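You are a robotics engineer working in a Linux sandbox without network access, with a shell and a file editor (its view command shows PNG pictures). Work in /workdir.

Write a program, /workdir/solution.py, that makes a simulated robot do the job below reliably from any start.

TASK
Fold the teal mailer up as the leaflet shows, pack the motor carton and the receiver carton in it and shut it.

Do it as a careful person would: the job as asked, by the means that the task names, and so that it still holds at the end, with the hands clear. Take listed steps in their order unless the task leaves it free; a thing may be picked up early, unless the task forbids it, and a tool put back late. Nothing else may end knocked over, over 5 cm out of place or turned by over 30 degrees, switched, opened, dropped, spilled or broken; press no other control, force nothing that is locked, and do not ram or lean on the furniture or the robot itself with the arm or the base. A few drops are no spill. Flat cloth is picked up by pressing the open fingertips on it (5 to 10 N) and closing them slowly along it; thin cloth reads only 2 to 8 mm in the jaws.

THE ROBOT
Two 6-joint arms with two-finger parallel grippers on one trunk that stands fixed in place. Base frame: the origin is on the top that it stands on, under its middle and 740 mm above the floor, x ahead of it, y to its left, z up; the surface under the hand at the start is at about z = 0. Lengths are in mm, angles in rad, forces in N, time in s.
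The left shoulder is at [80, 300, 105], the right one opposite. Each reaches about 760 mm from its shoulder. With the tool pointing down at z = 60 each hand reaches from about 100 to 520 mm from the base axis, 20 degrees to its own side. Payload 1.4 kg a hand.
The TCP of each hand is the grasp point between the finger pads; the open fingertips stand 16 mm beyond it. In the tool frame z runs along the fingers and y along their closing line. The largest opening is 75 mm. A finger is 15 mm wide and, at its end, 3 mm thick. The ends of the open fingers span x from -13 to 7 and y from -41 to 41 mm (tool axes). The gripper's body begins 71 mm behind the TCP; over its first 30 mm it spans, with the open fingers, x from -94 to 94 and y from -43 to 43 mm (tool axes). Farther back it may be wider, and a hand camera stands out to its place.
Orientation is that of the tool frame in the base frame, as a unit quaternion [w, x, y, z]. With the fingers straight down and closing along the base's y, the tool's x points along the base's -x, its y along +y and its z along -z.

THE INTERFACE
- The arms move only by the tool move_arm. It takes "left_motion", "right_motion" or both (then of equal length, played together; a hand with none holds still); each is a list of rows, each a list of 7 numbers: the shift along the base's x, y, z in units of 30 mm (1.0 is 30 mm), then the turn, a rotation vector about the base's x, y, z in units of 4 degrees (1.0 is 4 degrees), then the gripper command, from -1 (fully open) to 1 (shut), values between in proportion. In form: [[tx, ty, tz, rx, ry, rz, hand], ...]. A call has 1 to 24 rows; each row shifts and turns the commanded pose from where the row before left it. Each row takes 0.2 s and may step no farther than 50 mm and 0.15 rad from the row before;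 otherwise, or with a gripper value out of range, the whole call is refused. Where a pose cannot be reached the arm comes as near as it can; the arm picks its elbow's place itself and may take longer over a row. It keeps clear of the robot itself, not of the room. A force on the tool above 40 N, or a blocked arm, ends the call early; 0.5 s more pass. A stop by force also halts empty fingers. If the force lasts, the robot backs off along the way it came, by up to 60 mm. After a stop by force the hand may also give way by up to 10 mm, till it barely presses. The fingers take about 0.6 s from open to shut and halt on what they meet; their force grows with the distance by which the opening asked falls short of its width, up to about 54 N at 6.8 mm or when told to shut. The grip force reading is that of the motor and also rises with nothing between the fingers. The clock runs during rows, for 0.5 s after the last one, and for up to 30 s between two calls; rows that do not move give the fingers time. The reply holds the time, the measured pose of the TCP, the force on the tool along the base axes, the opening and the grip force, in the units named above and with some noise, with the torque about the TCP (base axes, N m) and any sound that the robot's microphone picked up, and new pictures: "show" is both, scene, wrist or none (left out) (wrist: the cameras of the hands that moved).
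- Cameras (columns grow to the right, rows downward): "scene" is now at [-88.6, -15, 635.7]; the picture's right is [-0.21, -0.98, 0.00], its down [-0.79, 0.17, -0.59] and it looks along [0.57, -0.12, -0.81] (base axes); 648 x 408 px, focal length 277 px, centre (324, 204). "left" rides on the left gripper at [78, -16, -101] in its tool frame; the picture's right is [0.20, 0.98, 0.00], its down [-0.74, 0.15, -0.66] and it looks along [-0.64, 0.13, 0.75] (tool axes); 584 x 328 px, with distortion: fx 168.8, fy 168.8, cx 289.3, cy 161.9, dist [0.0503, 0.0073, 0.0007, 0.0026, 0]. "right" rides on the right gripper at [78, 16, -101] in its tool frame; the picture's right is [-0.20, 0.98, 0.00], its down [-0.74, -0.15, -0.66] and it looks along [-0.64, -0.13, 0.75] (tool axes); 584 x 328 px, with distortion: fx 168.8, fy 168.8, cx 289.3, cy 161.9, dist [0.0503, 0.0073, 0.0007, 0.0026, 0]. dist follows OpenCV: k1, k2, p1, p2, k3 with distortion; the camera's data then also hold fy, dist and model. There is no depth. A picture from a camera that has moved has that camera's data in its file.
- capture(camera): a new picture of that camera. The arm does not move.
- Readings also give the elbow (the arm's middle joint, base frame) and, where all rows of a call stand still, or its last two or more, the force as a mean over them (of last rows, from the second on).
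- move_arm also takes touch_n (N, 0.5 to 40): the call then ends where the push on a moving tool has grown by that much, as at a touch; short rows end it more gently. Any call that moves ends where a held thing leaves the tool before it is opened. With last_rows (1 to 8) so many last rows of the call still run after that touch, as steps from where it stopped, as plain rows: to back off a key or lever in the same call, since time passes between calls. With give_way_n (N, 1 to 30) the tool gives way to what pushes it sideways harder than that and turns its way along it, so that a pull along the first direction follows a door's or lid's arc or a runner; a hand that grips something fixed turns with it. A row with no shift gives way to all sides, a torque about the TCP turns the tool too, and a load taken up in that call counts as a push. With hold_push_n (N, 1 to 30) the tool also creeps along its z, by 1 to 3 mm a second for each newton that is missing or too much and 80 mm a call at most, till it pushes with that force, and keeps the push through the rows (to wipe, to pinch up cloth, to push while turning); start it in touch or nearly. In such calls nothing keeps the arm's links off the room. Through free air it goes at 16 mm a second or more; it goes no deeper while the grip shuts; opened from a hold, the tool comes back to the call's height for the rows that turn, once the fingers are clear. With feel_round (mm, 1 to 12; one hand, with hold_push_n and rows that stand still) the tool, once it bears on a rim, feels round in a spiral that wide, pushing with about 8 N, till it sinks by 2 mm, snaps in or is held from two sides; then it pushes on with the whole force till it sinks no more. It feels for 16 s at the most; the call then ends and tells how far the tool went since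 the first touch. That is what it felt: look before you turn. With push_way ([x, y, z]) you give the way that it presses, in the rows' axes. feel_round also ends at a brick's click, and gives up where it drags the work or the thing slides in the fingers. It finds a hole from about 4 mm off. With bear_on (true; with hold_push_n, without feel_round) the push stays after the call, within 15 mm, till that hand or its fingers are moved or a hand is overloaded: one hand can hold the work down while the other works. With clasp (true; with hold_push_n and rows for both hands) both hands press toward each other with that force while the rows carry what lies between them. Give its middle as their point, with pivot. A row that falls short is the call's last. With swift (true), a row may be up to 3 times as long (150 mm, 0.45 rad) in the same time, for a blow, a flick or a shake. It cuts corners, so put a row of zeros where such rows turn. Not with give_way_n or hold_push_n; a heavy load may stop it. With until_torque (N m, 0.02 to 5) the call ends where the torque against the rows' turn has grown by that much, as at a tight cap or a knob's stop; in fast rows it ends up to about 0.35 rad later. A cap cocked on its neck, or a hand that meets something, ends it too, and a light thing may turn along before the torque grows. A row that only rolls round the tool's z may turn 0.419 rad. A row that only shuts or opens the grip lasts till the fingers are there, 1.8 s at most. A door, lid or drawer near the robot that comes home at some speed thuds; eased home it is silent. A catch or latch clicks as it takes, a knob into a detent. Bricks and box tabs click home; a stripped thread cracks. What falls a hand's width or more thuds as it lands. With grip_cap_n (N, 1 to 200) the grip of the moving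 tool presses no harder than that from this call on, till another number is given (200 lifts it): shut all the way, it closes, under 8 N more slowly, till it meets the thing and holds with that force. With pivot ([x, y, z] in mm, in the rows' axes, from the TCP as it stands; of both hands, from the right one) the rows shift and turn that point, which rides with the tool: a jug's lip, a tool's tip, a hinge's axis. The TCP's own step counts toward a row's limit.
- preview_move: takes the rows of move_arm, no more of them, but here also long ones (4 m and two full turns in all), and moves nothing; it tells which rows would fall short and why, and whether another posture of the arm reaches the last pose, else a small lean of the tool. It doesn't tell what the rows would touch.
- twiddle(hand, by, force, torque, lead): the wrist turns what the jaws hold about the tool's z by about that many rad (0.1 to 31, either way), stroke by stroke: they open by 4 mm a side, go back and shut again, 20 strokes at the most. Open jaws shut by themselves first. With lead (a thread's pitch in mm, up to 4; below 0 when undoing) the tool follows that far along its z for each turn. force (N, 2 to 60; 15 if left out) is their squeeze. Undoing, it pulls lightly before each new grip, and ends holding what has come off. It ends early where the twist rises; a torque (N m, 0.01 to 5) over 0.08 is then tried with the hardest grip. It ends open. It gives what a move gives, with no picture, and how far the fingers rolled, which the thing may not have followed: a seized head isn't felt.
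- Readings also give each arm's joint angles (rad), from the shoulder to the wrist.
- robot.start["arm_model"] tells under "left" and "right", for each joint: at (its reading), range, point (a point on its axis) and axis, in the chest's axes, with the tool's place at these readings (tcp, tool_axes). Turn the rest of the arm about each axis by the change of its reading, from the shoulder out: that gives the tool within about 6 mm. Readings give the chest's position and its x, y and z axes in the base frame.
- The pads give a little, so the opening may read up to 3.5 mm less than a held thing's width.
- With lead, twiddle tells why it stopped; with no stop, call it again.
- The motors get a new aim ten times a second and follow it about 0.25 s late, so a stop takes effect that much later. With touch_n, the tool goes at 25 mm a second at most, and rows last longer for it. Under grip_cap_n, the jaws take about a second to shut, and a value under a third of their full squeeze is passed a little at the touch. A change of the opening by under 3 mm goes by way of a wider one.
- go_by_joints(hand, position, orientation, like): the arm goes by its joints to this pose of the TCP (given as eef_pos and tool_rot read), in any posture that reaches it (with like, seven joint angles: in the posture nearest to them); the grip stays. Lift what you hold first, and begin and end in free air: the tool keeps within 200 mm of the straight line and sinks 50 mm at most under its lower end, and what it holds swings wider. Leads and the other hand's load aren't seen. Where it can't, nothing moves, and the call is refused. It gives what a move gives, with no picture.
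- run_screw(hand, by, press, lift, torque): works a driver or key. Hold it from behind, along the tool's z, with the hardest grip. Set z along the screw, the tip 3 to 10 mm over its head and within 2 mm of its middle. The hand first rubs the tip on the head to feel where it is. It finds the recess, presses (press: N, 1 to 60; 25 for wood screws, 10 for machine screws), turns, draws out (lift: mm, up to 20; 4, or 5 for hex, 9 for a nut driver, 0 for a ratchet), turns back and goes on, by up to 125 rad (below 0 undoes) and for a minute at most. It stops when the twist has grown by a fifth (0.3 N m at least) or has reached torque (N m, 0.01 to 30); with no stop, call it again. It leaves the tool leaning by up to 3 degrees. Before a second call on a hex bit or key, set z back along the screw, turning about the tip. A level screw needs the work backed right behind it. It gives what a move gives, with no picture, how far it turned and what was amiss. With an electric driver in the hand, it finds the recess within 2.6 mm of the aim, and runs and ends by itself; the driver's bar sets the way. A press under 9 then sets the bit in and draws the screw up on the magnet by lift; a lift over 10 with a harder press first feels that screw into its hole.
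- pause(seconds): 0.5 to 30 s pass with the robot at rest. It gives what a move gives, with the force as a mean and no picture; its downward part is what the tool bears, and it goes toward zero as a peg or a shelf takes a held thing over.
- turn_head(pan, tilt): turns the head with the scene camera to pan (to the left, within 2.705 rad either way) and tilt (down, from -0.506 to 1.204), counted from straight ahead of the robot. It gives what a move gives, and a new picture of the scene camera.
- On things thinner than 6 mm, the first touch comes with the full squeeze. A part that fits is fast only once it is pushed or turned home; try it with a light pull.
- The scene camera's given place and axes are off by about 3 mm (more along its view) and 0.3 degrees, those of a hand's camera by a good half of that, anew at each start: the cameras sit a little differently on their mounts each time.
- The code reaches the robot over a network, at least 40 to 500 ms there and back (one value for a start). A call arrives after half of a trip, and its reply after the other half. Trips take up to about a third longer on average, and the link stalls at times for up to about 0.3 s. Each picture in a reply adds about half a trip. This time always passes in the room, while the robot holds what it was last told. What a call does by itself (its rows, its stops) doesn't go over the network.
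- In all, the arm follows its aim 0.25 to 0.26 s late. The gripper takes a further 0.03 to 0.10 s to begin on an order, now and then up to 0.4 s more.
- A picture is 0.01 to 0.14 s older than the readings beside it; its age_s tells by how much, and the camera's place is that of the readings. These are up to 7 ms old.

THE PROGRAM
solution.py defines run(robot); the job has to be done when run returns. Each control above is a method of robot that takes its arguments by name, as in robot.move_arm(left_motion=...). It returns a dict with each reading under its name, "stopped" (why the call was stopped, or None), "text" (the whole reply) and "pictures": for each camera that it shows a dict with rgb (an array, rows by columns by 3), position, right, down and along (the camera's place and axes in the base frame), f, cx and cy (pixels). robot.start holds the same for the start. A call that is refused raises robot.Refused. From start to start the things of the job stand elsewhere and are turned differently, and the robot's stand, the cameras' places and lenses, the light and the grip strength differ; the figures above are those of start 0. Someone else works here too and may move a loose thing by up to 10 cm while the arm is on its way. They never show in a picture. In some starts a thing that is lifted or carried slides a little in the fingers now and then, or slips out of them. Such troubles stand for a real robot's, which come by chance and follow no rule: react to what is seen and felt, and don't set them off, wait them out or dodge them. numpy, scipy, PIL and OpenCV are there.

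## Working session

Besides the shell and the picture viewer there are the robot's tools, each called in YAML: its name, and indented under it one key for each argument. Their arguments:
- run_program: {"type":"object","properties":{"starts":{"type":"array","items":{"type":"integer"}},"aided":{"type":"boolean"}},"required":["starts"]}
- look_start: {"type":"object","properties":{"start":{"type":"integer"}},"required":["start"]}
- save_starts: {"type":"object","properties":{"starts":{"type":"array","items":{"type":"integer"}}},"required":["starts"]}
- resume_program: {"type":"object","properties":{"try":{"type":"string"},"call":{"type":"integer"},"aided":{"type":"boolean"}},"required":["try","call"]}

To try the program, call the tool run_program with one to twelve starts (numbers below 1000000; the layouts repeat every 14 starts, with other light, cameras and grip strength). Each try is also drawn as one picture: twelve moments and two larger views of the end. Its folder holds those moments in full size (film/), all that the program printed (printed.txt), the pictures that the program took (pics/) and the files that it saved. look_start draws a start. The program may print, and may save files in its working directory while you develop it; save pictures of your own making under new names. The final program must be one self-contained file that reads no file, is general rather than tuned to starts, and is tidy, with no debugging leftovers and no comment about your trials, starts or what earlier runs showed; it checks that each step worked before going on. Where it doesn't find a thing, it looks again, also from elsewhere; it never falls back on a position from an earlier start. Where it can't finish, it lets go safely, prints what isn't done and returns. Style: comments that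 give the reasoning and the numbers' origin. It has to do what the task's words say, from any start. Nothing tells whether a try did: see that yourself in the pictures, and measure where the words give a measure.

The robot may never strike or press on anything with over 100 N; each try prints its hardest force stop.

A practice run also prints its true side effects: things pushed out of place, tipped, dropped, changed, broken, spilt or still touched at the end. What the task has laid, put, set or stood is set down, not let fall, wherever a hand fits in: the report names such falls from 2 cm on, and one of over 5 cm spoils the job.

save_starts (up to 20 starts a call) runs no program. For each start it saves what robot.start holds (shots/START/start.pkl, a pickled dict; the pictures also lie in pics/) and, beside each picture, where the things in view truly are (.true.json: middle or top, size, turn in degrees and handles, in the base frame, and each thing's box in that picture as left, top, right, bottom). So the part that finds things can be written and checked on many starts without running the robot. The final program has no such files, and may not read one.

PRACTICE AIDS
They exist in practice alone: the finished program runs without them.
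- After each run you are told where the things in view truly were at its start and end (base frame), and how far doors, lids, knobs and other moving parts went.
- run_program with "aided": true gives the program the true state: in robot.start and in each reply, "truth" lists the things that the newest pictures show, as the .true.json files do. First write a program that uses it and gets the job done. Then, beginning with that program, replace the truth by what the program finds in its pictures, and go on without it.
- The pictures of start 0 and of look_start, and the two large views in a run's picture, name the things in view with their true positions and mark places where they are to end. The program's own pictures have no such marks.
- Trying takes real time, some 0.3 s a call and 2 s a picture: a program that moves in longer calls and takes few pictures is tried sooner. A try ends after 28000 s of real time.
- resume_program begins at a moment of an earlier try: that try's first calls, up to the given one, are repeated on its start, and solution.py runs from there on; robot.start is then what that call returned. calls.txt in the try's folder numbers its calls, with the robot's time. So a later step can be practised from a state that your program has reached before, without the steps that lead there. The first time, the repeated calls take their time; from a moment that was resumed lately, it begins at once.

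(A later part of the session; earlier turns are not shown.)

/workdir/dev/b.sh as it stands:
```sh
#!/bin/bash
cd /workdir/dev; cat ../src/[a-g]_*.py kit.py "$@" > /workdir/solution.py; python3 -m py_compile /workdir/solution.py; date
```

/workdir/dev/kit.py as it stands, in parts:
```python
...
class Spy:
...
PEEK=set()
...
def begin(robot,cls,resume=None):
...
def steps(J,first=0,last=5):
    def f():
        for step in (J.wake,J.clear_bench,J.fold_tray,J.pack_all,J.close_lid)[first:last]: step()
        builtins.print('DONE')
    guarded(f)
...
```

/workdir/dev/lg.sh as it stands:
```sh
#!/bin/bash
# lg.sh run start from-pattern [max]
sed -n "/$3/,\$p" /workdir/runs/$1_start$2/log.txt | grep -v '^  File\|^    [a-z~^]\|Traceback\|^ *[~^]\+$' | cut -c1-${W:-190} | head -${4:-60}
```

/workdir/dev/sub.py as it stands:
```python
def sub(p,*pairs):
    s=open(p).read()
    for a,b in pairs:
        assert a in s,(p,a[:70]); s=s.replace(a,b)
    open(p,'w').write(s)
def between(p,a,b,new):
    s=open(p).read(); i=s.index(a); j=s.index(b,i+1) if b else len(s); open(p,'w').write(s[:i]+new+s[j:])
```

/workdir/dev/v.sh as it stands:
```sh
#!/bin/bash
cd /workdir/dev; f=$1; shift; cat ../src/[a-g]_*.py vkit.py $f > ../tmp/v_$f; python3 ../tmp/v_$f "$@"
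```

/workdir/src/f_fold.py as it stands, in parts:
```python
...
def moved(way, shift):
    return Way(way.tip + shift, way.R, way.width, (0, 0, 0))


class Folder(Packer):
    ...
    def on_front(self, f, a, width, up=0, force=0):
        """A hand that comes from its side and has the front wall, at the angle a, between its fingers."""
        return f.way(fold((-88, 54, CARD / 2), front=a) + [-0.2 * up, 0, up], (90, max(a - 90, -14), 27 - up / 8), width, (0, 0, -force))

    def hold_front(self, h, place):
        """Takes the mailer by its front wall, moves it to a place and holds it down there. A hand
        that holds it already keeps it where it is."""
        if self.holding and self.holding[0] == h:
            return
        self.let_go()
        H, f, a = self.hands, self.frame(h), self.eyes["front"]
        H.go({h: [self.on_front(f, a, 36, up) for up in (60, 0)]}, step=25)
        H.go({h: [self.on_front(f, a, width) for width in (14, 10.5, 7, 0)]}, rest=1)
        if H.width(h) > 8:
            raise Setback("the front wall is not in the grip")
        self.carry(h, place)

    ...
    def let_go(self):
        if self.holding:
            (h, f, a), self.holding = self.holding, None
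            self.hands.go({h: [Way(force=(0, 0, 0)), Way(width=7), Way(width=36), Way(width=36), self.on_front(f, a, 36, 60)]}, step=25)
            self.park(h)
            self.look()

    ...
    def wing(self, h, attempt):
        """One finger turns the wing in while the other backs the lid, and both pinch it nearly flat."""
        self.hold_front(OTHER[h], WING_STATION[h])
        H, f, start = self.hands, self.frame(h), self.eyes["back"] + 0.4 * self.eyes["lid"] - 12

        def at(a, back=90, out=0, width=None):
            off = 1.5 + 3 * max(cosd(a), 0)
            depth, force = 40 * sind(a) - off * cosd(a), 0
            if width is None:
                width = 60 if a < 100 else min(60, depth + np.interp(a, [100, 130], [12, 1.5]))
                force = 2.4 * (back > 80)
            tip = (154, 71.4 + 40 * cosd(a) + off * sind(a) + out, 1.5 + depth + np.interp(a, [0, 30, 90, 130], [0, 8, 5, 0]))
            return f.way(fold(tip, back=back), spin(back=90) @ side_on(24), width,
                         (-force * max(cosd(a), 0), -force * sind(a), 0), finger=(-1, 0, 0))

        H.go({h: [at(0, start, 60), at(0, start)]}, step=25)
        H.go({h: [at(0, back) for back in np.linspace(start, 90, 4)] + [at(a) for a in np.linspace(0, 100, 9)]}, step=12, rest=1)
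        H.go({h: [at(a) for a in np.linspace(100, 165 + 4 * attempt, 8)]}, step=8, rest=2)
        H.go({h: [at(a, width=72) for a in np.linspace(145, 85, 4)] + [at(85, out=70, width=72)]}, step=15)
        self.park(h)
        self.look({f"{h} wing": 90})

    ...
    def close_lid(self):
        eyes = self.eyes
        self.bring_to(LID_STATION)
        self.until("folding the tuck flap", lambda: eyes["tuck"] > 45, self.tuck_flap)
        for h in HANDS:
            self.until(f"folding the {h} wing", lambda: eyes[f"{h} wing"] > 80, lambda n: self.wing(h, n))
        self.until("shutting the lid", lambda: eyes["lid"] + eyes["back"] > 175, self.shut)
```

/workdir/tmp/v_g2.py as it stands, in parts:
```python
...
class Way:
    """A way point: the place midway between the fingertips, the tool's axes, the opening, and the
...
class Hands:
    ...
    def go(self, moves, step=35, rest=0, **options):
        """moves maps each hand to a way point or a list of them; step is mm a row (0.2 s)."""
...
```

```bash
cd /workdir && cat dev/kit.py; cat src/b_sight.py
```

```text
import inspect, pickle, time, os, traceback, builtins
np.set_printoptions(precision=1,suppress=True,linewidth=200)
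LOG=[None]; VERB=[1]; CK={}
def log(*a):
    if LOG[0] is None: LOG[0]=open('log.txt','w')
    builtins.print(*a,file=LOG[0],flush=True)
def print(*a): builtins.print(*a); log('PRINT',*a)
def short(n):
    n=n[12:]
    for a,b in(('inner wall','inner'),('outer wall','outer'),('wall top','top'),('lid wing','wing'),('tuck flap','tuck'),(' wall','')): n=n.replace(a,b)
    return n
class Spy:
    def __init__(s,robot): s.r=robot; s.start=robot.start; s.Refused=robot.Refused; s.n=0; s.truth={}; s.t0=time.time(); s.all=dict(robot.start); s.note(robot.start)
    def note(s,r):
        for t in r.get('truth',[]): s.truth[t['name']]=dict(t,n=s.n)
    def __getattr__(s,k):
        f=getattr(s.r,k)
        def g(**a):
            r=f(**a); s.n+=1; s.note(r); s.t=r.get('t',s.t); s.all={**s.all,**r}
            ex=[l for l in r['text'].split('\n') if l and not any(k in l.split(':')[0] for k in('left_','right_','chest','head pan','allow a turn','pictures','taken','truth','so far')) and not l.startswith('t:')]
            if ex: log(f'  #{s.n} TEXT',[l[:260] for l in ex])
            if r.get('pictures'): pickle.dump(dict(r={k:v for k,v in s.all.items() if k!='arm_model'},truth=s.truth,n=s.n),open(f'look{s.n:03d}.pkl','wb'),protocol=4)
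            return r
        return g
    def place(s):
        m=s.truth.get('teal mailer'); return np.array([*m['centre'][:2],wrap(m['yaw']+90)]) if m else np.zeros(3)
    def angles(s,back=0): return {short(n):t['now'] for n,t in sorted(s.truth.items()) if 'now' in t and n.startswith('teal') and t['n']>=s.n-back}
def force(self, h):
    """The force that the fingertips exert, from how far the joints lag behind their command."""
    arm, q = self.arm[h], self.fine_joints(h)
    lag = self.model[h].solve(*self.command[h], q)[0] - q - self.heading[h] * FRICTION_LAG
    doubt = STIFFNESS * FRICTION_LAG
    return np.linalg.lstsq(arm.levers(q) / doubt[:, None], STIFFNESS * lag / doubt, rcond=None)[0]
Hands.force=force
def after(cls,name,fn):
    old=getattr(cls,name)
    def new(s,*a,**k):
        r=old(s,*a,**k); fn(s,r,*a,**k); return r
    setattr(cls,name,new)
def before(cls,name,fn):
    old=getattr(cls,name)
    def new(s,*a,**k):
        fn(s,*a,**k); return old(s,*a,**k)
    setattr(cls,name,new)
def unreach(s,r,p,R,q,margin=None):
    if margin and r[1]>6 and JOB[0] and getattr(s,'un',None)!=JOB[0].hands.robot.n:
        s.un=JOB[0].hands.robot.n; log('  UNREACH',p,round(r[1],1),np.round(r[0],2).tolist())
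after(Arm,'solve',unreach)
def elbow(s,rows,options):
    if 'left' in rows[0]:
        a=s.arm['left']; q=s.joints('left'); ey=0
        for r in rows[::2]:
            g=r['left'][1]; q=a.solve(g.tip-TIP*g.R[:,2],g.R,q)[0]; ey=max(ey,a.chain(q)[2][2][1])
        if ey>350: log('  ELBOW',round(ey))
before(Hands,'send',elbow)
def went(s,r,moves,*a,**k):
    if VERB[0]>1:
        for h in moves:
            f=Frame(JOB[0].eyes.place(),h); t=s.tip(h)
            log(f" #{s.robot.n} t{s.reading['t']:.0f}",h[0],f.local(t),'err',f.axes.T@(t-s.goal[h].tip),'F',(f.axes.T@s.force(h)).round(),'w',s.width(h))
after(Hands,'go',went)
PEEK=set()
def peek(s,r,moves,*a,**k):
    f=[f for f in inspect.stack()[2:5] if f.function not in('new','go')][0]
    if f.function in PEEK and k.get('rest'):
        R=s.robot; R.capture(camera='scene'); A=R.angles(); old=s.__dict__.setdefault('old',{}); ch={n:a for n,a in A.items() if abs(a-old.get(n,0))>3}; old.update(ch); h=list(moves)[-1]; F=Frame(R.place()+JOB[0].eyes.state['d0'],h)
        log(f"   peek#{R.n} {f.function}:{f.lineno}",R.place(),R.truth['teal mailer']['tilt'],h[0],F.local(s.tip(h)).round(),'F',(F.axes.T@s.force(h)).round(),'w',s.width(h),' '.join(f'{sh(n)}={a:.0f}' for n,a in ch.items())+cartons(R))
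after(Hands,'go',peek)
FINE=set()
def fine(old):
    def go(s,moves,step=35,rest=0,**k):
        f=inspect.stack()[1]
        if f.function in FINE and len(moves)==1:
            (h,w),=moves.items(); w=w if isinstance(w,list) else [w]; R=s.robot
            for i in range(0,len(w),2):
                old(s,{h:w[i:i+2]},step,0,**k); R.capture(camera='scene'); A=R.angles(); o=s.__dict__.setdefault('old',{}); ch={n:a for n,a in A.items() if abs(a-o.get(n,0))>2}; o.update(ch); F=Frame(R.place()+JOB[0].eyes.state['d0'],h)
                log(f"   fine#{R.n} {f.function}:{f.lineno}",R.place(),h[0],F.local(s.tip(h)).round(),'goal',F.local(s.goal[h].tip).round(),'w',s.width(h),' '.join(f'{sh(n)}={a:.0f}' for n,a in ch.items()))
        else: old(s,moves,step=step,rest=rest,**k)
    return go
Hands.go=fine(Hands.go)
HELP=[False]
def sh(n): return n.replace('left ','L').replace('right ','R').replace('front ear','fe').replace('back ear','be')
def told(s,r,*a,**k):
    R=s.hands.robot; A=R.angles(len(a)); old=s.__dict__.setdefault('old',{}); d=s.place()-R.place(); d[2]=wrap(d[2]); d=d-s.state.get('d0',0)
    ch={n:a for n,a in A.items() if n in s.state and (abs(a-old.get(n,(0,0))[0])>3 or abs(s[n]-a-old.get(n,(0,0))[1])>3)}; old.update({n:(a,s[n]-a) for n,a in ch.items()})
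    fr=[f.function for f in inspect.stack()[2:6] if f.function not in('look','new','<lambda>')][0]
    log(f"#{R.n} t{R.t:.0f} {fr}",R.place().round(),'err',d,'tilt',R.truth.get('teal mailer',{}).get('tilt'),' '.join(f"{sh(n)}={a:.0f}({s[n]-a:+.0f})" for n,a in ch.items())+cartons(R))
    s.__dict__.setdefault('hist',{})[R.n]=(s.__dict__.get('prior'),dict(s.state),set(s.locked),len(a)+1,fr); pickle.dump((s.hands.robot.start['arm_model'],s.hist),open('states.pkl','wb'))
    if 'd0' in s.state and A:
        bad={n:a for n,a in A.items() if n in s.state and n not in s.locked and abs(s[n]-a)>(20 if n.split()[-1] in('ear','top','inner') else 10 if n.split()[-1] in('wing','tuck','outer') else 6)}
        if np.hypot(*d[:2])>4 or abs(d[2])>3: bad.update(zip(('x','y','yaw'),R.place()+s.state['d0']))
        if bad: log('   OVERRIDE' if HELP[0] else '   WRONG',*map(sh,bad)); HELP[0] and s.state.update(bad)
def prior(s,*a): s.prior=dict(s.state)
before(Eyes,'look',prior)
after(Eyes,'find_blank',told)
after(Eyes,'look',told)
def cal(s,r,views):
    told(s,r); d=s.place()-s.hands.robot.place(); d[2]=0; s.state['d0']=d; log('CAL',r,*[arm_errors(s.state,h) for h in HANDS],*[np.array([s[c,k] for k in range(6)]) for c in('scene',)+HANDS])
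after(Eyes,'calibrate',cal)
def cart(s,r,name,*a):
    R=s.hands.robot; t=R.truth.get(name+' carton')
    log(f'#{R.n} t{R.t:.0f} CARTON',name,t and (t['centre'],t['yaw'],t['tilt']),a[-1], None if r is None or not t else np.array([r['x']-t['centre'][0],r['y']-t['centre'][1],wrap(2*(r['yaw']-t['yaw']))/2]))
after(Eyes,'find_carton',cart); after(Eyes,'check_carton',cart)
JOB=[None]
def keep(s,what,*a,**k):
    H=s.hands; R=H.robot; log(f'== #{R.n} t{H.reading["t"]:.0f} real {time.time()-R.t0:.0f}',what)
    g=lambda w:(w.tip,w.R,w.width,w.force)
    CK.setdefault(R.n,pickle.dumps(dict(command=H.command,heading=H.heading,goal={h:g(w) for h,w in H.goal.items()},truth=R.truth,
        reading={k:v for k,v in H.reading.items() if k!='pictures'},state=s.eyes.state,locked=s.eyes.locked,job={k:v for k,v in s.__dict__.items() if k not in('hands','eyes','holding')},holding=s.holding and (s.holding[0],(*s.holding[1].origin[:2],s.holding[1].yaw),s.holding[2]))))
    pickle.dump(CK,open('ck.pkl','wb'))
before(Worker,'until',keep)
def locate(robot):
    import glob
    for p in sorted(glob.glob('/workdir/runs/*/ck.pkl'))[::-1]:
        try: K=pickle.load(open(p,'rb'))
        except Exception: continue
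        for n,c in K.items():
            r=pickle.loads(c)['reading']
            if abs(r['t']-robot.start['t'])<1.5 and all(np.abs(np.array(r[k])-robot.start[k]).max()<1 for k in('left_eef_pos','right_eef_pos') if k in robot.start) and n>3 and p.split('/')[-2].split('_')[1] in STARTS.get(round(robot.start['t']),p): return p.split('/')[-2],n
STARTS={}
def begin(robot,cls,resume=None):
    R=Spy(robot); R.t=0
    if resume is None and robot.start.get('t',0)>1: resume=locate(robot); log('RESUME',resume,sorted(robot.start))
    if resume:
        CK.update({n:c for n,c in pickle.load(open(f'/workdir/runs/{resume[0]}/ck.pkl','rb')).items() if n<=resume[1]}); c=pickle.loads(CK[resume[1]])
        for k,v in c['reading'].items(): robot.start.setdefault(k,v)
        robot.start['arm_model']=c['reading']['arm_model']
    J=JOB[0]=cls(R); H=J.hands
    if resume:
        R.n=resume[1]; R.truth=c['truth']; H.command=c['command']; H.heading=c['heading']; H.goal={h:Way(*w) for h,w in c['goal'].items()}; J.eyes.state=c['state']; J.eyes.locked=c['locked']; J.__dict__.update(c['job']); k=c['holding']; J.holding=k and (k[0],Frame(k[1],k[0]),k[2])
        for h in HANDS: H.arm[h]=H.model[h].corrected(arm_errors(c['state'],h))
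    return J
def guarded(f):
    try: f()
    except Exception: log(traceback.format_exc()); builtins.print(traceback.format_exc()[-300:])
    log('END real',round(time.time()-JOB[0].hands.robot.t0))
def steps(J,first=0,last=5):
    def f():
        for step in (J.wake,J.clear_bench,J.fold_tray,J.pack_all,J.close_lid)[first:last]: step()
        builtins.print('DONE')
    guarded(f)
def cartons(R):
    p=R.place(); F=Frame(p,'left'); out=''
    for n in CARTONS:
        t=R.truth.get(n+' carton')
        if t and np.hypot(*(np.array(t['centre'][:2])-p[:2]))<80: u,v,z=F.local(np.array(t['centre'])); out+=f" {n[0].upper()}({u:.0f},{v:.0f},{z:.0f},{wrap(2*(t['yaw']-p[2]))/2:.0f})"
    return out


# --------------------------------------------------------------------------- the things

# The blank as measured in rectified pictures, in the mailer's frame (u toward the lid, v to the
# side). Each panel: the panel it hangs on, a point of the crease, its axis, and the outline.
CARD = 3.0
PANELS = {
    "base": (None, (0, 0), None, [(49, 83), (-49, 83)]),
    "front": ("base", (-49, 0), (0, 1, 0), [(-49, 80), (-109.5, 80), (-109.5, 10.5), (-102, 7.4), (-99, 1)]),
    "back": ("base", (49, 0), (0, -1, 0), [(110, 80), (49, 80)]),
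    "lid": ("back", (110, 0), (0, -1, 0), [(203.5, 72.5), (110, 72.5)]),
    "tuck": ("lid", (203.5, 0), (0, -1, 0),
             [(259, 42), (257.5, 51), (253.5, 58.5), (247, 64), (238, 67), (203.5, 67.3)]),
}
EAR = [(52, 79.7), (107.3, 79.7), (106.5, 100.5), (91.5, 124.3), (57, 124.3), (52.5, 120)]
SIDE_PANELS = {
    "front ear": ("front", (0, 79.7), (1, 0, 0), [(-u, v) for u, v in EAR[::-1]]),
    "back ear": ("back", (0, 79.7), (1, 0, 0), EAR),
    "outer": ("base", (0, 83.3), (1, 0, 0), [(-49.8, 83), (49.8, 83), (49.8, 144.3), (-49.8, 144.3)]),
    "top": ("outer", (0, 144.3), (1, 0, 0), [(-45.8, 144.3), (45.8, 144.3), (45.8, 151), (-45.8, 151)]),
    "inner": ("top", (0, 151), (1, 0, 0), [(-45.8, 151), (45.8, 151), (42.8, 209.8), (-42.8, 209.8)]),
    "wing": ("lid", (0, 71.4), (1, 0, 0),
             [(113, 71.4), (197.5, 71.4), (179, 124), (154.3, 124), (146.6, 119.8), (132.6, 108.5),
              (125.3, 100.5), (118.6, 90.5), (115, 80.8)]),
}
CREASES = {name: (np.array([*point, CARD / 2]), np.array(axis))
           for name, (_, point, axis, _) in {**PANELS, **SIDE_PANELS}.items() if axis}


def fold(p, **angles):
    """Where a point of the flat blank gets to when its creases turn, the nearest crease first."""
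    for name, angle in angles.items():
        point, axis = CREASES[name.replace("_", " ")]
        p = point + turn_deg(axis, angle) @ (p - point)
    return p


def spin(**angles):
    """How a panel is turned by those creases."""
    R = np.eye(3)
    for name, angle in angles.items():
        R = turn_deg(CREASES[name.replace("_", " ")][1], angle) @ R
    return R


class Solid:
    """A thing with flat faces of one colour. Faces run anticlockwise as seen from outside."""

    def __init__(self, name, faces, corners):
        self.name, self.faces = name, faces
        samples = []
        for k, face in enumerate(faces):
            for i, j in zip(face, np.roll(face, -1)):
                count = max(1, int(np.linalg.norm(corners[i] - corners[j]) / 5))
                samples += [(k, i, j, (n + 0.5) / count) for n in range(count)]
        samples = np.array(samples)
        self.face, self.start, self.end = samples[:, :3].astype(int).T
        self.along = samples[:, 3:]

    def edge_points(self, corners, chosen):
        k = self.along[chosen]
        return corners[self.start[chosen]] * (1 - k) + corners[self.end[chosen]] * k


class Mailer(Solid):
    """Its state is x, y, yaw and each crease's angle."""

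    def __init__(self):
        self.panels = {}
        for name, (parent, point, axis, half) in PANELS.items():
            self.panels[name] = (parent, point, axis, half + [(u, -v) for u, v in half[::-1]])
        for side, s in SIGN.items():
            for name, (parent, point, axis, outline) in SIDE_PANELS.items():
                self.panels[f"{side} {name}"] = (f"{side} {parent}" if parent in SIDE_PANELS else parent,
                                                 (0, s * point[1]), (s, 0, 0), [(u, s * v) for u, v in outline[::s]])
        self.flat = {name: np.array([(u, v, z) for z in (CARD, 0) for u, v in panel[3]], float)
                     for name, panel in self.panels.items()}
        faces, first = [], 0
        for corners in self.flat.values():
            n = len(corners) // 2
            faces += [first + np.arange(n), first + n + np.arange(n)[::-1]]
            first += 2 * n
        super().__init__("mailer", faces, np.vstack(list(self.flat.values())))

    def corners(self, state):
        placed = {"base": (turn_deg(UP, state["yaw"]), np.array([state["x"], state["y"], 0]))}
        for name, (parent, point, axis, _) in self.panels.items():
            if parent:
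                (R, t), point = placed[parent], np.array([*point, CARD / 2])
                turned = R @ turn_deg(axis, state[name])
                placed[name] = (turned, t + (R - turned) @ point)
        return np.vstack([self.flat[name] @ R.T + t for name, (R, t) in placed.items()])


class Carton(Solid):
    """Its state is x, y, yaw (of its long side) and z (of its underside)."""

    def __init__(self, name, size):
        self.size = np.array(size, float)
        self.local = np.array([(x, y, z) for z in (1, 0) for x, y in ((.5, .5), (-.5, .5), (-.5, -.5), (.5, -.5))])
        faces = [[0, 1, 2, 3]] + [[i, i + 4, (i + 1) % 4 + 4, (i + 1) % 4] for i in range(4)]
        super().__init__(name, [np.array(face) for face in faces], self.local * size)

    def corners(self, state):
        return (self.local * self.size) @ turn_deg(UP, state["yaw"]).T + [state["x"], state["y"], state["z"]]


def tint(name, rgb):
    """How strongly each pixel has a thing's colour: as a difference of channels, which mixes
    evenly across an edge, and as a share of the brightness, which holds in shadow. The share is
    scaled so that 1 lies about midway between the thing and the bench."""
    r, g, b = np.moveaxis(rgb, -1, 0)
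    if name == "mailer":        # teal; neither the blue carton nor anything grass green
        strength = g - r - 1.5 * np.maximum(0, b - 1.1 * g) - 2 * np.maximum(0, 0.7 * g - b)
        return strength, strength / (g + r + 8) / 0.11
    if name == "receiver":      # blue
        return b - g, (b - g) / (b + g + 8) / 0.07
    strength = np.minimum(r - g, 1.6 * (g - b))      # orange; not the red tray
    return strength, strength / (r + g + 8) / 0.14


# --------------------------------------------------------------------------- the robot's shape

def line(a, b, count=2):
    return np.linspace(a, b, count)


def body(arm, q, width):
    """The parts of an arm as measured in pictures: name -> (points, radius round them)."""
    p, R, points, axes = arm.chain(q)
    tool = lambda local: p + np.asarray(local, float) @ R.T
    side = np.sign(points[0][1])
    parts = {
        "column": (line(points[0] * [1, 1, 0] + [0, 0, 25], points[1] + [0, 0, 25], 4), 48),
        "upper arm": (line(points[1], points[2], 8), 35),
        "elbow": (points[2] + line(-20 * axes[2], 20 * axes[2]) + [0, 0, 20], 58),
        "forearm": (line(points[2] + [0, 0, 45], points[3], 8), 33),
        "wrist": (np.array([points[3] - 30 * axes[3], points[3] + 30 * axes[3],
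                            points[4] + 45 * unit(points[4] - points[5])]), 38),
        "neck": (tool(line([-44, 0, -95], [-44, 0, -190], 4)), 31),
        "rail": (tool([(x, y, -74) for x in (-84, -40, 4) for y in (-36, 0, 36)]), 11),
        "stalk": (tool(line([-20, 0, -119], [85, -16 * side, -114], 5)), 8),
        "camera": (tool([[87, -17 * side, -111]]), 23),
    }
    for s in (1, -1):
        y = s * width / 2
        parts["finger", s] = (tool([(0, y, 12), (3, y + 8 * s, -62), (-84, y + 8 * s, -62), (-82, y + 8 * s, -46)]), 6)
    return parts


# The head's post rises from a round foot at the origin and leans back.
POST = {"foot": (np.array([[0.0, 0, 20]]), 50), "post": (line([0, 0, 60], [-80, 0, 420], 12), 27)}


# --------------------------------------------------------------------------- seeing

class View:
    """A picture redrawn for an ideal camera in the same place. A plan is redrawn as looking
    straight down, 2 mm to the pixel on the bench, with x upward."""

    def __init__(self, name, picture, hands, plan=False):
        self.name, self.centre, self.plan = name, np.array(picture["position"], float), plan or name == "scene"
        self.axes = orthonormal(np.column_stack([picture["right"], picture["down"], picture["along"]]))
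        K = np.array([[picture["f"], 0, picture["cx"] - 0.5],
                      [0, picture.get("fy", picture["f"]), picture["cy"] - 0.5], [0, 0, 1]])
        if self.plan:
            self.redraw = self.axes.T @ np.array([[0, -1, 0], [-1, 0, 0], [0, 0, -1.0]])
            # From x = 600 back to -80, short of the leaflet's teal drawings, and y = 500 to -580.
            self.f, self.size, self.middle = self.centre[2] / 2, (540, 340), ([500, 600] - self.centre[1::-1]) / 2
        else:
            self.redraw, self.f, self.size, self.middle = np.eye(3), K[0, 0], picture["rgb"].shape[1::-1], K[:2, 2]
        ideal = np.array([[self.f, 0, self.middle[0]], [0, self.f, self.middle[1]], [0, 0, 1]])
        maps = cv2.initUndistortRectifyMap(K, np.array(picture.get("dist", np.zeros(5)), float),
                                           self.redraw.T, ideal, self.size, cv2.CV_32FC1)
        self.rgb = cv2.GaussianBlur(cv2.remap(picture["rgb"].astype(np.float32), *maps, cv2.INTER_LINEAR), (0, 0), 0.6)
        rays = np.dstack([*np.meshgrid(*map(np.arange, self.size)) - self.middle[:, None, None], np.full(self.size[::-1], self.f)])
        ahead = (rays @ self.redraw[2] > 0).astype(np.uint8)
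        self.inside = cv2.erode(cv2.remap(np.ones(picture["rgb"].shape[:2], np.uint8), *maps, cv2.INTER_NEAREST) & ahead,
                                np.ones((5, 5), np.uint8))
        self.rgb *= ahead[..., None]
        self.joints = {h: (hands.model[h], hands.fine_joints(h), hands.width(h)) for h in HANDS}

    def aim(self, state):
        """The camera's true place and axes for the arm's and the mount's errors in the state."""
        error = np.array([state[self.name, k] for k in range(6)])
        centre, axes = self.centre + self.axes @ error[:3], self.axes @ turn(np.radians(error[3:])) @ self.redraw
        if self.name == "scene":
            return centre, axes
        model, q, _ = self.joints[self.name]
        play = np.radians([state.get((self, k), 0) for k in range(6)])
        (p, R), (true_p, true_R) = model.pose(q), model.corrected(arm_errors(state, self.name)).pose(q + play)
        return true_p + true_R @ R.T @ (centre - p), true_R @ R.T @ axes

    def pixels(self, seen):
        return self.middle + self.f * seen[:, :2] / np.maximum(seen[:, 2:], 1e-3)

    def prepare(self, solid, state, margin=5):
        """Finds the pixels of the solid's colour, and those where the robot or the mailer may hide it."""
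        self.pose = centre, axes = self.aim(state)
        self.strength, self.share = tint(solid.name, self.rgb)
        self.free = self.inside & (solid.name == "mailer" or tint("mailer", self.rgb)[1] < 1)
        beyond = np.inf if self.plan else np.linalg.norm([state["x"], state["y"], 0] - centre) + 130
        ring = np.array([(cosd(a), sind(a)) for a in range(0, 360, 30)])
        parts = list(POST.values())
        for h, (model, q, width) in self.joints.items():
            parts += [part for name, part in body(model.corrected(arm_errors(state, h)), q, width).items()
                      if h != self.name or name not in ("camera", "stalk")]
        for points, radius in parts:
            seen = (points - centre) @ axes
            seen = seen[(seen[:, 2] > 10) & (np.linalg.norm(seen, axis=1) < beyond + radius)]
            if len(seen):
                first = np.cross(seen, [0.01, 1, 0.0])
                across = [v / np.linalg.norm(v, axis=1)[:, None] for v in (first, np.cross(seen, first))]
                rim = (seen[:, None] + (radius + margin) * ring @ np.stack(across, 1)).reshape(-1, 3)
                outline = np.clip(self.pixels(rim[rim[:, 2] > 5]), -3000, 3000).astype(np.int32)
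                cv2.fillConvexPoly(self.free, cv2.convexHull(outline), 0)
        # What has the colour is not the robot, whatever the model says. Print and slots are filled in.
        self.coloured = ((self.share > 1) & (self.strength > 3)).astype(np.uint8)
        cv2.drawContours(self.coloured, cv2.findContours(self.coloured, cv2.RETR_EXTERNAL, cv2.CHAIN_APPROX_SIMPLE)[0], -1, 1, -1)
        self.vote = cv2.resize(np.where(self.coloured, 1, -1.0 * self.free).astype(np.float32), None, fx=0.5, fy=0.5,
                               interpolation=cv2.INTER_AREA)
        distance = centre[2] if self.plan else np.linalg.norm([state["x"], state["y"], 30] - centre)
        self.pixel_area = (2 * distance / self.f) ** 2

    def outline(self, solid, corners, pose, scale=1.0):
        """The solid's silhouette, and which faces look at the camera."""
        seen = (corners - pose[0]) @ pose[1]
        picture = np.zeros((int(self.size[1] * scale), int(self.size[0] * scale)), np.uint8)
        first = np.array([face[:3] for face in solid.faces])
        a, b, c = seen[first.T]
        facing = (np.cross(b - a, c - b) * a).sum(1) < 0
        for face, front in zip(solid.faces, facing):
            if front:
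                polygon = seen[face]
                if polygon[:, 2].min() < 15:
                    polygon = cut_off(polygon, 15)
                if len(polygon):
                    cv2.fillPoly(picture, [(((self.pixels(polygon) + 0.5) * scale - 0.5) * 16).astype(np.int32)], 1, shift=4)
        return picture, facing

    def agreement(self, solid, corners):
        """Area (mm2) of the silhouette that has the solid's colour, less that which has not. A rim
        of two pixels is let off, since cut edges are brown and a panel may be seen edge on."""
        silhouette, kernel = self.outline(solid, corners, self.pose, 0.5)[0], np.ones((3, 3), np.uint8)
        return self.pixel_area * (cv2.mean(self.vote, silhouette)[0] * cv2.countNonZero(silhouette)
                                  - self.vote[(silhouette > cv2.erode(silhouette, kernel)) & (self.vote < 0)].sum())

    def edges(self, solid, corners, pose, reach):
        """Looks across the silhouette, up to `reach` pixels, for where the colour ends. Gives the
        edge samples that found it, the pixels found, and the normals."""
        silhouette, facing = self.outline(solid, corners, pose)
        chosen = np.flatnonzero(facing[solid.face])
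        seen = (solid.edge_points(corners, chosen) - pose[0]) @ pose[1]
        run = (corners[solid.end[chosen]] - corners[solid.start[chosen]]) @ pose[1]
        at = self.pixels(seen)
        run = self.pixels(seen + run / np.linalg.norm(run, axis=1)[:, None]) - at
        normal = np.c_[-run[:, 1], run[:, 0]] / (np.linalg.norm(run, axis=1)[:, None] + 1e-9)
        pick = lambda image, p: map_coordinates(image, [p[..., 1], p[..., 0]], order=1, output=float)
        keep = ((seen[:, 2] > 25) & (pick(silhouette, at + 2 * normal) < 0.3) & (pick(silhouette, at + 4 * normal) < 0.3)
                & (pick(silhouette, at - 2 * normal) > 0.7))
        chosen, at, normal = chosen[keep], at[keep], normal[keep]
        steps = np.arange(-reach - 3, reach + 3.1, 0.5)
        across = at[:, None] + normal[:, None] * steps[:, None]
        strength, share, free = (pick(image, across) for image in (self.strength, self.share, self.free))
        k = np.arange(6, len(steps) - 6)
        fall = strength[:, :-4] - strength[:, 4:]
        good = (share[:, k - 4] > 1.2) & (share[:, k + 5] < 0.8) & (free[:, k + 5] > 0.9) & (strength[:, k - 4] > 5)
        merit = np.where(good, fall[:, k - 2] / np.maximum(strength[:, k - 4], 5) * np.exp(-0.5 * (steps[k] / reach) ** 2), 0)
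        rows = np.flatnonzero(merit.max(1, initial=0) > 0.2)
        best = k[merit[rows].argmax(1)] if len(rows) else rows
        # The middle of the fall in colour, to a fraction of a pixel.
        near = best[:, None] + np.arange(-3, 4)
        weight = np.maximum(fall[rows[:, None], near - 2], 0) ** 3
        found = (weight * steps[near]).sum(1) / weight.sum(1)
        return chosen[rows], at[rows] + normal[rows] * found[:, None], normal[rows]


def cut_off(polygon, depth):
    """The part of a polygon that lies at least so far in front of the camera."""
    kept = []
    for a, b in zip(polygon, np.roll(polygon, -1, 0)):
        if a[2] >= depth:
            kept.append(a)
        if (a[2] >= depth) != (b[2] >= depth):
            kept.append(a + (b - a) * (depth - a[2]) / (b[2] - a[2]))
    return np.array(kept)


PLAY = 0.15     # degrees by which a joint's offset differs from one posture to another


def arm_errors(state, hand):
    return np.array([state[hand, "arm", k] for k in range(11)])


def scan(views, solid, state, choices):
    """The state with the one of the changes that agrees best with the pictures, and by how much
    (mm2) that beats the first of them."""
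    merit = []
    for change in choices:
        corners = solid.corners({**state, **change})
        merit.append(sum(view.agreement(solid, corners) for view in views))
    return {**state, **choices[int(np.argmax(merit))]}, max(merit) - merit[0]


def search(view, solid, state, turns, reach):
    """Slides the silhouette over a plan, up to `reach` mm, at each of the turns."""
    pad, best = int(reach / 4), (-np.inf, state)
    vote = np.pad(view.vote, pad)
    for angle in turns:
        turned = {**state, "yaw": wrap(state["yaw"] + angle)}
        silhouette = view.outline(solid, solid.corners(turned), view.pose, 0.5)[0].astype(np.float32)
        _, merit, _, (column, row) = cv2.minMaxLoc(cv2.matchTemplate(vote, silhouette, cv2.TM_CCORR))
        if merit > best[0]:
            best = merit, {**turned, "x": state["x"] - 4 * (row - pad), "y": state["y"] - 4 * (column - pad)}
    return best[1]


def polish(views, solid, state, doubt, reaches, prior=None):
    """Fits the entries of the state that `doubt` names (with their standard deviations about the
    prior) to the edges in the pictures. Gives the state and, for each view, the number of edge
    samples that fit."""
    play = {(view, k): PLAY for view in views if view.name in HANDS for k in range(6)}
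    names, sd = [*doubt, *play], np.array([*doubt.values(), *play.values()], float)
    centre = np.array([(prior or state).get(name, 0) for name in names])
    x = (np.array([state.get(name, 0) for name in names]) - centre) / sd
    at = lambda x: {**state, **dict(zip(names, centre + x * sd))}
    for reach in reaches:
        now = at(x)
        corners, poses = solid.corners(now), [view.aim(now) for view in views]
        found = [view.edges(solid, corners, pose, reach) for view, pose in zip(views, poses)]

        def misses(i, corners, pose):
            chosen, pixels, normals = found[i]
            seen = (solid.edge_points(corners, chosen) - pose[0]) @ pose[1]
            return ((views[i].pixels(seen) - pixels) * normals).sum(1)

        def slope(name, nudged):
            camera = name[0] if isinstance(name, tuple) else None
            moved = corners if camera else solid.corners(nudged)
            return np.concatenate([misses(i, moved, view.aim(nudged) if camera else poses[i]) - parts[i]
                                   if camera in (None, view, view.name) else 0 * parts[i] for i, view in enumerate(views)])

        parts = [misses(i, corners, pose) for i, pose in enumerate(poses)]
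        miss = np.concatenate(parts)
        J = np.array([slope(name, {**now, name: now[name] + 0.01 * s}) / 0.01 for name, s in zip(names, sd)]).T
        # Neighbouring samples err alike, so each counts as if it were good to 1.5 pixels only.
        step, scale = np.zeros(len(x)), max(0.7, reach / 4)
        for _ in range(6):
            weight = 1 / (1 + ((miss + J @ step) / scale) ** 2) / max(1.5, scale) ** 2
            normal = J.T @ (J * weight[:, None]) + np.eye(len(x))
            step = np.linalg.solve(normal, -J.T @ (weight * miss) - x)
        x = x + step
    fits = np.split(np.abs(miss + J @ step) < 1.5, np.cumsum([len(f[0]) for f in found])[:-1])
    fitted = {name: value for name, value in at(x).items() if name not in play}
    return fitted, [int(f.sum()) for f in fits]
```

```bash
cd /workdir && cat dev/g1.py dev/g2.py dev/tw.py; sed -n 257,282p src/f_fold.py
```

```text
R=type('R',(),{})(); R.start=pickle.load(open('/workdir/shots/6/start.pkl','rb')); J=Folder(R); E=J.eyes; H=J.hands
def setup(place,**k):
    E.state.update(zip(('x','y','yaw'),place)); E.state.update(front=90,back=91,lid=0,tuck=58)
    for h in HANDS: E.state.update({f'{h} {n}':90 for n in('outer','top','inner','front ear','back ear')}); E.state[h+' wing']=0
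    E.state.update({a.replace('_',' '):b for a,b in k.items()})
def cloud():
    M=E.mailer; c=M.corners(E.state); out={}
    for i,n in enumerate(M.panels):
        if n.split()[-1] in('lid','tuck','wing'):
            out[n]=np.vstack([np.linspace(c[f[j]],c[f[j-1]],12)*(1-k)+k*c[f].mean(0) for f in M.faces[2*i:2*i+2] for j in range(len(f)) for k in(0,.3,.6)])
    return out
def gaps(h,first,ways):
    H.goal[h]=first.after(H.goal[h]); C=cloud(); out=[]; q=H.arm[h].usual
    for w in ways:
        best=(999,)
        for _,g,_ in H.plan(h,[w],6):
            q=H.arm[h].solve(g.tip-TIP*g.R[:,2],g.R,q)[0]; B=body(H.arm[h],q,g.width)
            for nm,(p,rr) in B.items():
                p=np.vstack([line(p[i-1],p[i],6) for i in range(len(p))])
                for n,c in C.items(): best=min(best,(round(cdist(p,c).min()-rr),str(nm),n))
        H.goal[h]=w.after(H.goal[h]); out.append((best,round(J.room(h,[H.goal[h]]))))
    return out
if __name__=='__main__' and len(sys.argv)<2:
  for h,place,k in(('right',LID_STATION,{}),('left',WING_STATION['left'],dict(left_wing=87))):
    setup(place,**k); f=J.frame(h)
    for a in(90,82): print(h,a,gaps(h,J.parked(h),[J.on_front(f,a,36,60),J.on_front(f,a,36,0),J.on_front(f,90,0)]))
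R=type('R',(),{})(); R.start=pickle.load(open('/workdir/shots/6/start.pkl','rb')); J=Folder(R); E=J.eyes; H=J.hands
def setup(place,**k):
    E.state.update(zip(('x','y','yaw'),place)); E.state.update(front=90,back=91,lid=0,tuck=58)
    for h in HANDS: E.state.update({f'{h} {n}':90 for n in('outer','top','inner','front ear','back ear')}); E.state[h+' wing']=0
    E.state.update({a.replace('_',' '):b for a,b in k.items()})
def cloud():
    M=E.mailer; c=M.corners(E.state); out={}
    for i,n in enumerate(M.panels):
        if n.split()[-1] in('lid','tuck','wing'):
            out[n]=np.vstack([np.linspace(c[f[j]],c[f[j-1]],12)*(1-k)+k*c[f].mean(0) for f in M.faces[2*i:2*i+2] for j in range(len(f)) for k in(0,.3,.6)])
    return out
def gaps(h,first,ways):
    H.goal[h]=first.after(H.goal[h]); C=cloud(); out=[]; q=H.arm[h].usual
    for w in ways:
        best=(999,)
        for _,g,_ in H.plan(h,[w],6):
            q=H.arm[h].solve(g.tip-TIP*g.R[:,2],g.R,q)[0]; B=body(H.arm[h],q,g.width)
            for nm,(p,rr) in B.items():
                p=np.vstack([line(p[i-1],p[i],6) for i in range(len(p))])
                for n,c in C.items(): best=min(best,(round(cdist(p,c).min()-rr),str(nm),n))
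        H.goal[h]=w.after(H.goal[h]); out.append((best,round(J.room(h,[H.goal[h]]))))
    return out
if __name__=='__main__' and len(sys.argv)<2:
  for h,place,k in(('right',LID_STATION,{}),('left',WING_STATION['left'],dict(left_wing=87))):
    setup(place,**k); f=J.frame(h)
    for a in(90,82): print(h,a,gaps(h,J.parked(h),[J.on_front(f,a,36,60),J.on_front(f,a,36,0),J.on_front(f,90,0)]))
for h,place,k in(('right',LID_STATION,{}),('right',WING_STATION['left'],{}),('left',WING_STATION['left'],dict(left_wing=90)),('left',WING_STATION['right'],dict(left_wing=90,right_wing=90)),('left',(235,-5,-14),dict(left_wing=90,right_wing=90))):
    setup(place,**k); f=J.frame(h); print(h,place)
    for a,up,out,du in((80,60,25,0),(80,60,45,0),(80,70,45,0),(80,60,45,10)):
        top=J.on_front(f,a,36,up); print('  ',a,up,out,du,[(g[0][0],g[1]) for g in gaps(h,J.parked(h),[moved(top,f.axes@[du,out,0]),top,J.on_front(f,a,36,0)])],why(J,h,[moved(top,f.axes@[du,out,0])]))
import sys,pickle,glob
for s in sys.argv[1:]:
    out=[];last=None
    for p in sorted(glob.glob(f'/workdir/runs/{s}/look*.pkl')):
        d=pickle.load(open(p,'rb')); T=d['truth']
        g=lambda k:([t['now'] for n,t in T.items() if n.endswith(k) and 'now' in t] or [0])[0]
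        k=(g('left lid wing'),g('right lid wing'),round(g(' lid')/10))
        if k[0]>60 and k!=last and k[2]<5: out.append(f"#{d['n']}:{k[0]:.1f}/{k[1]:.1f}/{k[2]}")
        last=k
    print(s,' '.join(out))
        self.look({f"{h} front ear": 90})
        self.park(h)

    def right_back_wall(self, h):
        """A back wall that leans back lifts its ears into the way of the side walls. A push behind
        the lid sets it up as far as the ears allow."""
        H, f, start = self.hands, self.frame(h), self.eyes["back"]

        def at(a, out=0):
            u, z = arc(112, a, 5)
            return f.way((u, 84 + out, z), (180, 62, 6), 0)

        H.go({h: [at(start, 90), at(start - 18, 80), at(start - 18)]}, step=25)
        H.go({h: [at(a) for a in np.linspace(start - 18, 94, 5)]}, step=12, rest=1)
        H.go({h: [at(72), at(70, 80), at(90, 100)]}, step=20)
        self.park(h)
        self.look()

    def raise_side(self, h):
        """The holding hand tips the mailer by 8 degrees, which lifts this side off the bench. The
        other gets under it and raises the outer wall."""
        H, f, (o, g, upright) = self.hands, self.frame(h), self.holding
        held, tipped, edge = self.on_front(g, upright, 0), turn_deg(g.axes[:, 0], 8 * SIGN[h]), g.point((0, 83, 0))
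        low = lambda v, z: f.way((SIDE_U, v, z), (180, 48, 0), 0)

        def raised(a, force=0):
```

```bash
cd /workdir && for s in 104 109; do echo == $s; W=175 dev/lg.sh 072 $s 'shutting the lid' 32; done
```

```text
== 104
== #346 t683 real 1313 shutting the lid
   peek#348 lean_front:1549 [243. -18. -10.] 1 r [ 6. 77. 69.] F [ 0. -0. -0.] w 0.0 back=90 front=90 Linner=95 Lwing=88 Louter=90 Ltop=84 Rfe=89 Rinner=96 Rwing=94 Router=90 
   peek#350 lean_front:1550 [243. -17. -10.] 0 r [ 6. 78. 63.] F [ 0. -1. -9.] w 0.0  M(-4,-35,13,0) R(5,27,12,4)
   peek#352 lean_front:1551 [243. -16.  -9.] 1 l [-53.  54.  39.] F [ 1. -0. -5.] w 2.8 front=82 M(-5,-35,13,0) R(5,26,12,3)
#360 t704 let_go [243. -17. -10.] err [0.2 0.5 0.2] tilt 0 front=82(+1) Rwing=94(-2) M(-4,-35,13,0) R(5,27,12,3)
   peek#363 shut:1595 [242. -16. -10.] 0 r [ 30.   7. 146.] F [-0. -1. -3.] w 54.9 lid=6 tuck=94 M(-4,-35,13,0) R(6,26,12,3)
   peek#365 shut:1597 [242. -16. -10.] 0 r [ 19.   5. 138.] F [ 0. -1. -4.] w 40.9 tuck=105 M(-4,-35,13,0) R(6,26,12,3)
   peek#367 shut:1599 [242. -16. -10.] 0 r [  6.   4. 129.] F [-0. -0. -4.] w 41.2 lid=19 tuck=112 M(-4,-35,13,0) R(6,26,12,3)
   peek#369 shut:1599 [242. -16. -10.] 0 r [-11.   4. 115.] F [-0.  0. -3.] w 41.2 lid=35 M(-4,-35,13,0) R(6,26,12,3)
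   peek#371 shut:1599 [245. -15. -10.] 0 r [-24.   4.  93.] F [ 1. -0. -3.] w 38.8 Lfe=89 lid=55 M(-5,-36,13,0) R(5,27,12,3)
   peek#373 shut:1599 [246. -15. -10.] 0 r [-29.   4.  81.] F [ 1.  0. -2.] w 38.8 lid=65 M(-5,-35,13,0) R(4,27,12,3)
   peek#375 shut:1600 [246. -17. -10.] 0 r [-37.   4.  85.] F [-1. -1. -4.] w 60.5 tuck=100 M(-5,-36,13,-1) R(4,27,12,3)
   peek#377 shut:1603 [245. -18. -10.] 0 r [-42.   7.  55.] F [-2.  1. -9.] w 60.5 lid=92 tuck=88 M(-4,-36,13,0) R(5,27,12,3)
   peek#379 shut:1605 [244. -18. -11.] 0 r [-34.   8.  58.] F [ -0.  -1. -10.] w 32.2 front=89 M(-4,-36,13,0) R(5,27,12,4)
#385 t737 shut [245. -18. -11.] err [-0.1 -0.7 -0.1] tilt 0 front=89(+0) lid=92(-1) tuck=88(+2) M(-4,-36,13,0) R(4,27,12,4)
END real 1397
== 109
== #339 t635 real 1247 shutting the lid
   peek#341 lean_front:1549 [244. -16.  -9.] 0 r [ 4. 80. 70.] F [ 0. -2. -2.] w 0.0 back=91 front=90 Lfe=89 Linner=84 Lwing=83 Louter=90 Ltop=95 Rinner=95 Rwing=88 Router=90 
   peek#343 lean_front:1550 [244. -16.  -9.] 0 r [ 3. 81. 64.] F [  1.  -3. -11.] w 0.0  M(7,-43,13,1) R(3,23,12,2)
   peek#345 lean_front:1551 [243. -15.  -8.] 1 l [-53.  54.  37.] F [ 0. -0. -4.] w 2.6 front=82 Linner=90 Ltop=89 M(7,-43,14,1) R(3,24,12,2)
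#353 t654 let_go [244. -15.  -9.] err [-1.  -0.4 -0.3] tilt 0 front=82(+1) Linner=90(-0) Ltop=89(+1) Rwing=87(+2) M(7,-43,13,1) R(2,23,12,2)
   peek#356 shut:1595 [243. -15.  -9.] 0 r [ 26.   7. 146.] F [ 0. -0. -2.] w 53.6 lid=6 Rfe=89 tuck=94 M(7,-43,13,1) R(2,24,12,2)
   peek#358 shut:1597 [243. -15.  -9.] 0 r [ 18.   5. 139.] F [ 0. -1. -3.] w 40.9 tuck=106 M(7,-43,13,1) R(3,24,12,2)
   peek#360 shut:1599 [243. -15.  -9.] 0 r [  4.   5. 130.] F [-0. -1. -4.] w 40.9 lid=18 tuck=113 M(7,-43,13,1) R(2,24,12,2)
   peek#362 shut:1599 [243. -15.  -9.] 0 r [ -5.   4. 121.] F [-0. -2. -5.] w 41.2 lid=25 tuck=120 M(7,-43,13,1) R(2,24,12,2)
   peek#364 shut:1599 [239. -11. -11.] 0 r [ -0.   3. 115.] F [-1. -3. -8.] w 39.4 tuck=139 M(8,-43,13,2) R(3,24,12,3)
   peek#366 shut:1599 [238. -10. -12.] 0 r [-11.   2. 100.] F [ 1. -2. -8.] w 39.1 Lwing=88 lid=41 M(8,-43,13,2) R(3,23,11,3)
   peek#368 shut:1600 [237. -12. -12.] 0 r [-31.   5.  88.] F [-0. -1. -6.] w 60.0 lid=57 tuck=90 M(8,-43,13,2) R(4,24,12,3)
   peek#370 shut:1603 [237. -13. -12.] 0 r [-39.   4.  63.] F [  0.  -2. -13.] w 60.0 front=89 lid=84 tuck=54 M(8,-43,13,2) R(3,24,12,3)
   peek#372 shut:1605 [239. -13. -11.] 0 r [-40.   3.  66.] F [  3.  -3. -14.] w 31.9 tuck=62 M(6,-44,13,1) R(3,24,12,2)
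#378 t685 shut [244. -15. -12.] err [-0.2 -0.8 -0. ] tilt 0 back=91(-0) front=91(-2) Lwing=88(-6) lid=50(-0) tuck=71(+0) M(6,-45,13,1) R(3,24,12,2)
   peek#381 shut:1595 [250. -16. -12.] 0 r [-35.   8. 101.] F [ 3. -3. -4.] w 55.7 lid=57 tuck=85 M(5,-45,13,1) R(3,24,12,2)
   peek#383 shut:1597 [257. -18. -12.] 0 r [-41.   9.  90.] F [ 2. -2. -4.] w 40.6 lid=63 M(6,-46,13,1) R(2,24,12,2)
   peek#385 shut:1599 [257. -18. -12.] 0 r [-41.   9.  90.] F [ 2. -2. -4.] w 40.9  M(6,-46,13,1) R(2,24,12,2)
   peek#387 shut:1599 [257. -18. -12.] 0 r [-41.   9.  90.] F [ 2. -2. -4.] w 40.9  M(6,-46,13,1) R(2,24,12,2)
   peek#389 shut:1599 [263. -20. -10.] 0 r [-44.   9.  84.] F [ 2. -2. -3.] w 38.9 lid=68 M(5,-46,13,0) R(3,24,12,1)
   peek#391 shut:1599 [263. -20. -10.] 0 r [-46.   8.  74.] F [ 2. -2. -3.] w 38.9 lid=74 M(6,-46,13,0) R(3,25,12,1)
   peek#393 shut:1600 [261. -20. -10.] 0 r [-58.  11.  75.] F [-0. -2. -3.] w 60.3 lid=77 tuck=77 M(6,-47,13,1) R(3,24,12,2)
   peek#395 shut:1603 [264. -15. -10.] 0 r [-64.  10.  61.] F [  1.  -4. -15.] w 60.3 lid=86 tuck=47 M(5,-47,13,1) R(3,25,12,1)
   peek#397 shut:1605 [263. -15. -10.] 0 r [-48.  11.  64.] F [  1.  -4. -16.] w 31.3 tuck=44 M(6,-47,13,1) R(4,25,12,1)
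#403 t714 shut [264. -13. -10.] err [-0.8 -0.6 -0.4] tilt 0 tuck=61(-1) M(5,-48,13,1) R(3,25,12,1)
   peek#406 shut:1595 [271. -15. -10.] 0 r [-39.   7.  97.] F [ 3. -3. -4.] w 55.4 lid=60 tuck=83 M(5,-48,13,1) R(3,25,12,2)
   peek#408 shut:1597 [277. -16. -10.] 0 r [-44.   7.  87.] F [ 3. -2. -4.] w 40.3 lid=66 M(5,-48,13,1) R(3,25,12,2)
   peek#410 shut:1599 [277. -16. -10.] 0 r [-44.   7.  87.] F [ 3. -2. -4.] w 40.3  M(5,-48,13,1) R(3,25,12,2)
   peek#412 shut:1599 [277. -16. -10.] 0 r [-44.   8.  87.] F [ 3. -3. -4.] w 40.3  M(6,-49,13,1) R(3,25,12,2)
   peek#414 shut:1599 [280. -17.  -9.] 0 r [-43.   8.  83.] F [ 3. -2. -3.] w 38.9  M(5,-49,13,1) R(2,25,12,2)
   peek#416 shut:1599 [283. -18.  -8.] 0 r [-47.   7.  75.] F [ 3. -3. -3.] w 38.9 lid=74 M(5,-49,13,1) R(2,26,12,1)
   peek#418 shut:1600 [281. -18.  -8.] 0 r [-61.   9.  74.] F [ 0. -1. -3.] w 60.3 lid=78 tuck=77 M(5,-49,13,1) R(3,25,12,2)
```

```bash
cd /workdir && cp -r src src_072 && PYTHONPATH=dev python3 - <<'E'
from sub import *
p='src/f_fold.py'
sub(p,
('''    def hold_front(self, h, place):''','''    def to_front(self, f, a):
        """The open hand's way down to that grip. It passes a bent tuck flap by leaning away from it."""
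        if self.eyes["tuck"] < 30:
            return [self.on_front(f, a, 36, up) for up in (60, 0)]
        above, low = (self.on_front(f, min(a, 80), 36, up) for up in (60, 0))
        return [moved(above, f.axes @ [0, 25, 0]), above, low, self.on_front(f, a, 36)]

    def hold_front(self, h, place):'''),
('''H.go({h: [self.on_front(f, a, 36, up) for up in (60, 0)]}, step=25)''','''H.go({h: self.to_front(f, a)}, step=25)'''),
('''[Way(force=(0, 0, 0)), Way(width=7), Way(width=36), Way(width=36), self.on_front(f, a, 36, 60)]}''','''[Way(force=(0, 0, 0)), Way(width=7), Way(width=36), *self.to_front(f, a)[::-1]]}'''),
('''np.linspace(100, 165 + 4 * attempt, 8)]}, step=8, rest=2)''','''np.linspace(100, 171 + 2 * attempt, 8)]}, step=8, rest=5 + 5 * attempt)'''),
('''eyes[f"{h} wing"] > 80''','''eyes[f"{h} wing"] > 84'''),
)
E
cat > dev/n1.py <<'E'
def run(robot):
    J=begin(robot,Folder); PEEK.update(('lean_front','shut')); steps(J)
E
dev/v.sh dry.py 6 | tail -15; dev/b.sh n1.py
```

```text
stroke [ 260.4  -82.9 -171.2] stroke [254.1 -65.3 132.8] {'calibrate:953': (22, 'l elbow/wall'), 'calibrate:955': (21, 'l elbow/wall'), 'front_wall:1208': (19, 'r camera/upper arm'), 'front_wall:1210': (8, 'l rail/table'), 'front_wall:1220': (17, 'r rail/table'), 'front_wall:1221': (22, 'r rail/table'), 'front_wall:1225': (14, 'l rail/table'), 'swing:1234': (19, 'hands'), 'back_wall:1262': (12, 'r camera/table'), 'hold_front:1305': (11, 'l elbow/wall'), 'let_go:1324': (8, 'l elbow/wall'), 'carry:1314': (11, 'r camera/column'), 'raise_side:1391': (14, 'r camera/column'), 'raise_side:1393': (8, 'r camera/column'), 'side_wall:1435': (17, 'hands'), 'seat:1446': (18, 'hands'), 'seat:1447': (20, 'hands'), 'seat:1448': (21, 'hands'), 'seat:1452': (21, 'hands'), 'seat:1463': (18, 'l elbow/wall'),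 'let_go:1323': (15, 'l elbow/wall'), 'shelve:1054': (21, 'r camera/upper arm'), 'pick:1018': (17, 'l elbow/wall'), 'pack:1085': (9, 'l elbow/wall'), 'pack:1088': (12, "l ('finger', 1)/mailer"), 'lower:884': (2, "r ('finger', -1)/mailer"), 'lower:885': (-4, "l ('finger', 1)/mailer"), 'set_down:1040': (2, "r ('finger', -1)/mailer"), 'set_down:1041': (4, "l ('finger', 1)/mailer"), 'pick:1023': (18, 'l elbow/wall'), 'pick:1027': (19, 'l elbow/wall'), 'pack:1092': (13, 'l elbow/wall'), 'wing:1543': (22, 'l camera/column'), 'wing:1544': (16, 'l elbow/wall'), 'wing:1545': (17, 'l elbow/wall'), 'wing:1546': (18, 'l elbow/wall'), 'wing:1547': (10, 'l camera/column'), 'lean_front:1556': (15, 'r camera/column'), 'lean_front:1561': (20, 'r camera/upper arm')}

 6 t 671 calls 263 pics 100 {'shut:1601': (14, 'r camera/column')}
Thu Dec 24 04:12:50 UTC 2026
```

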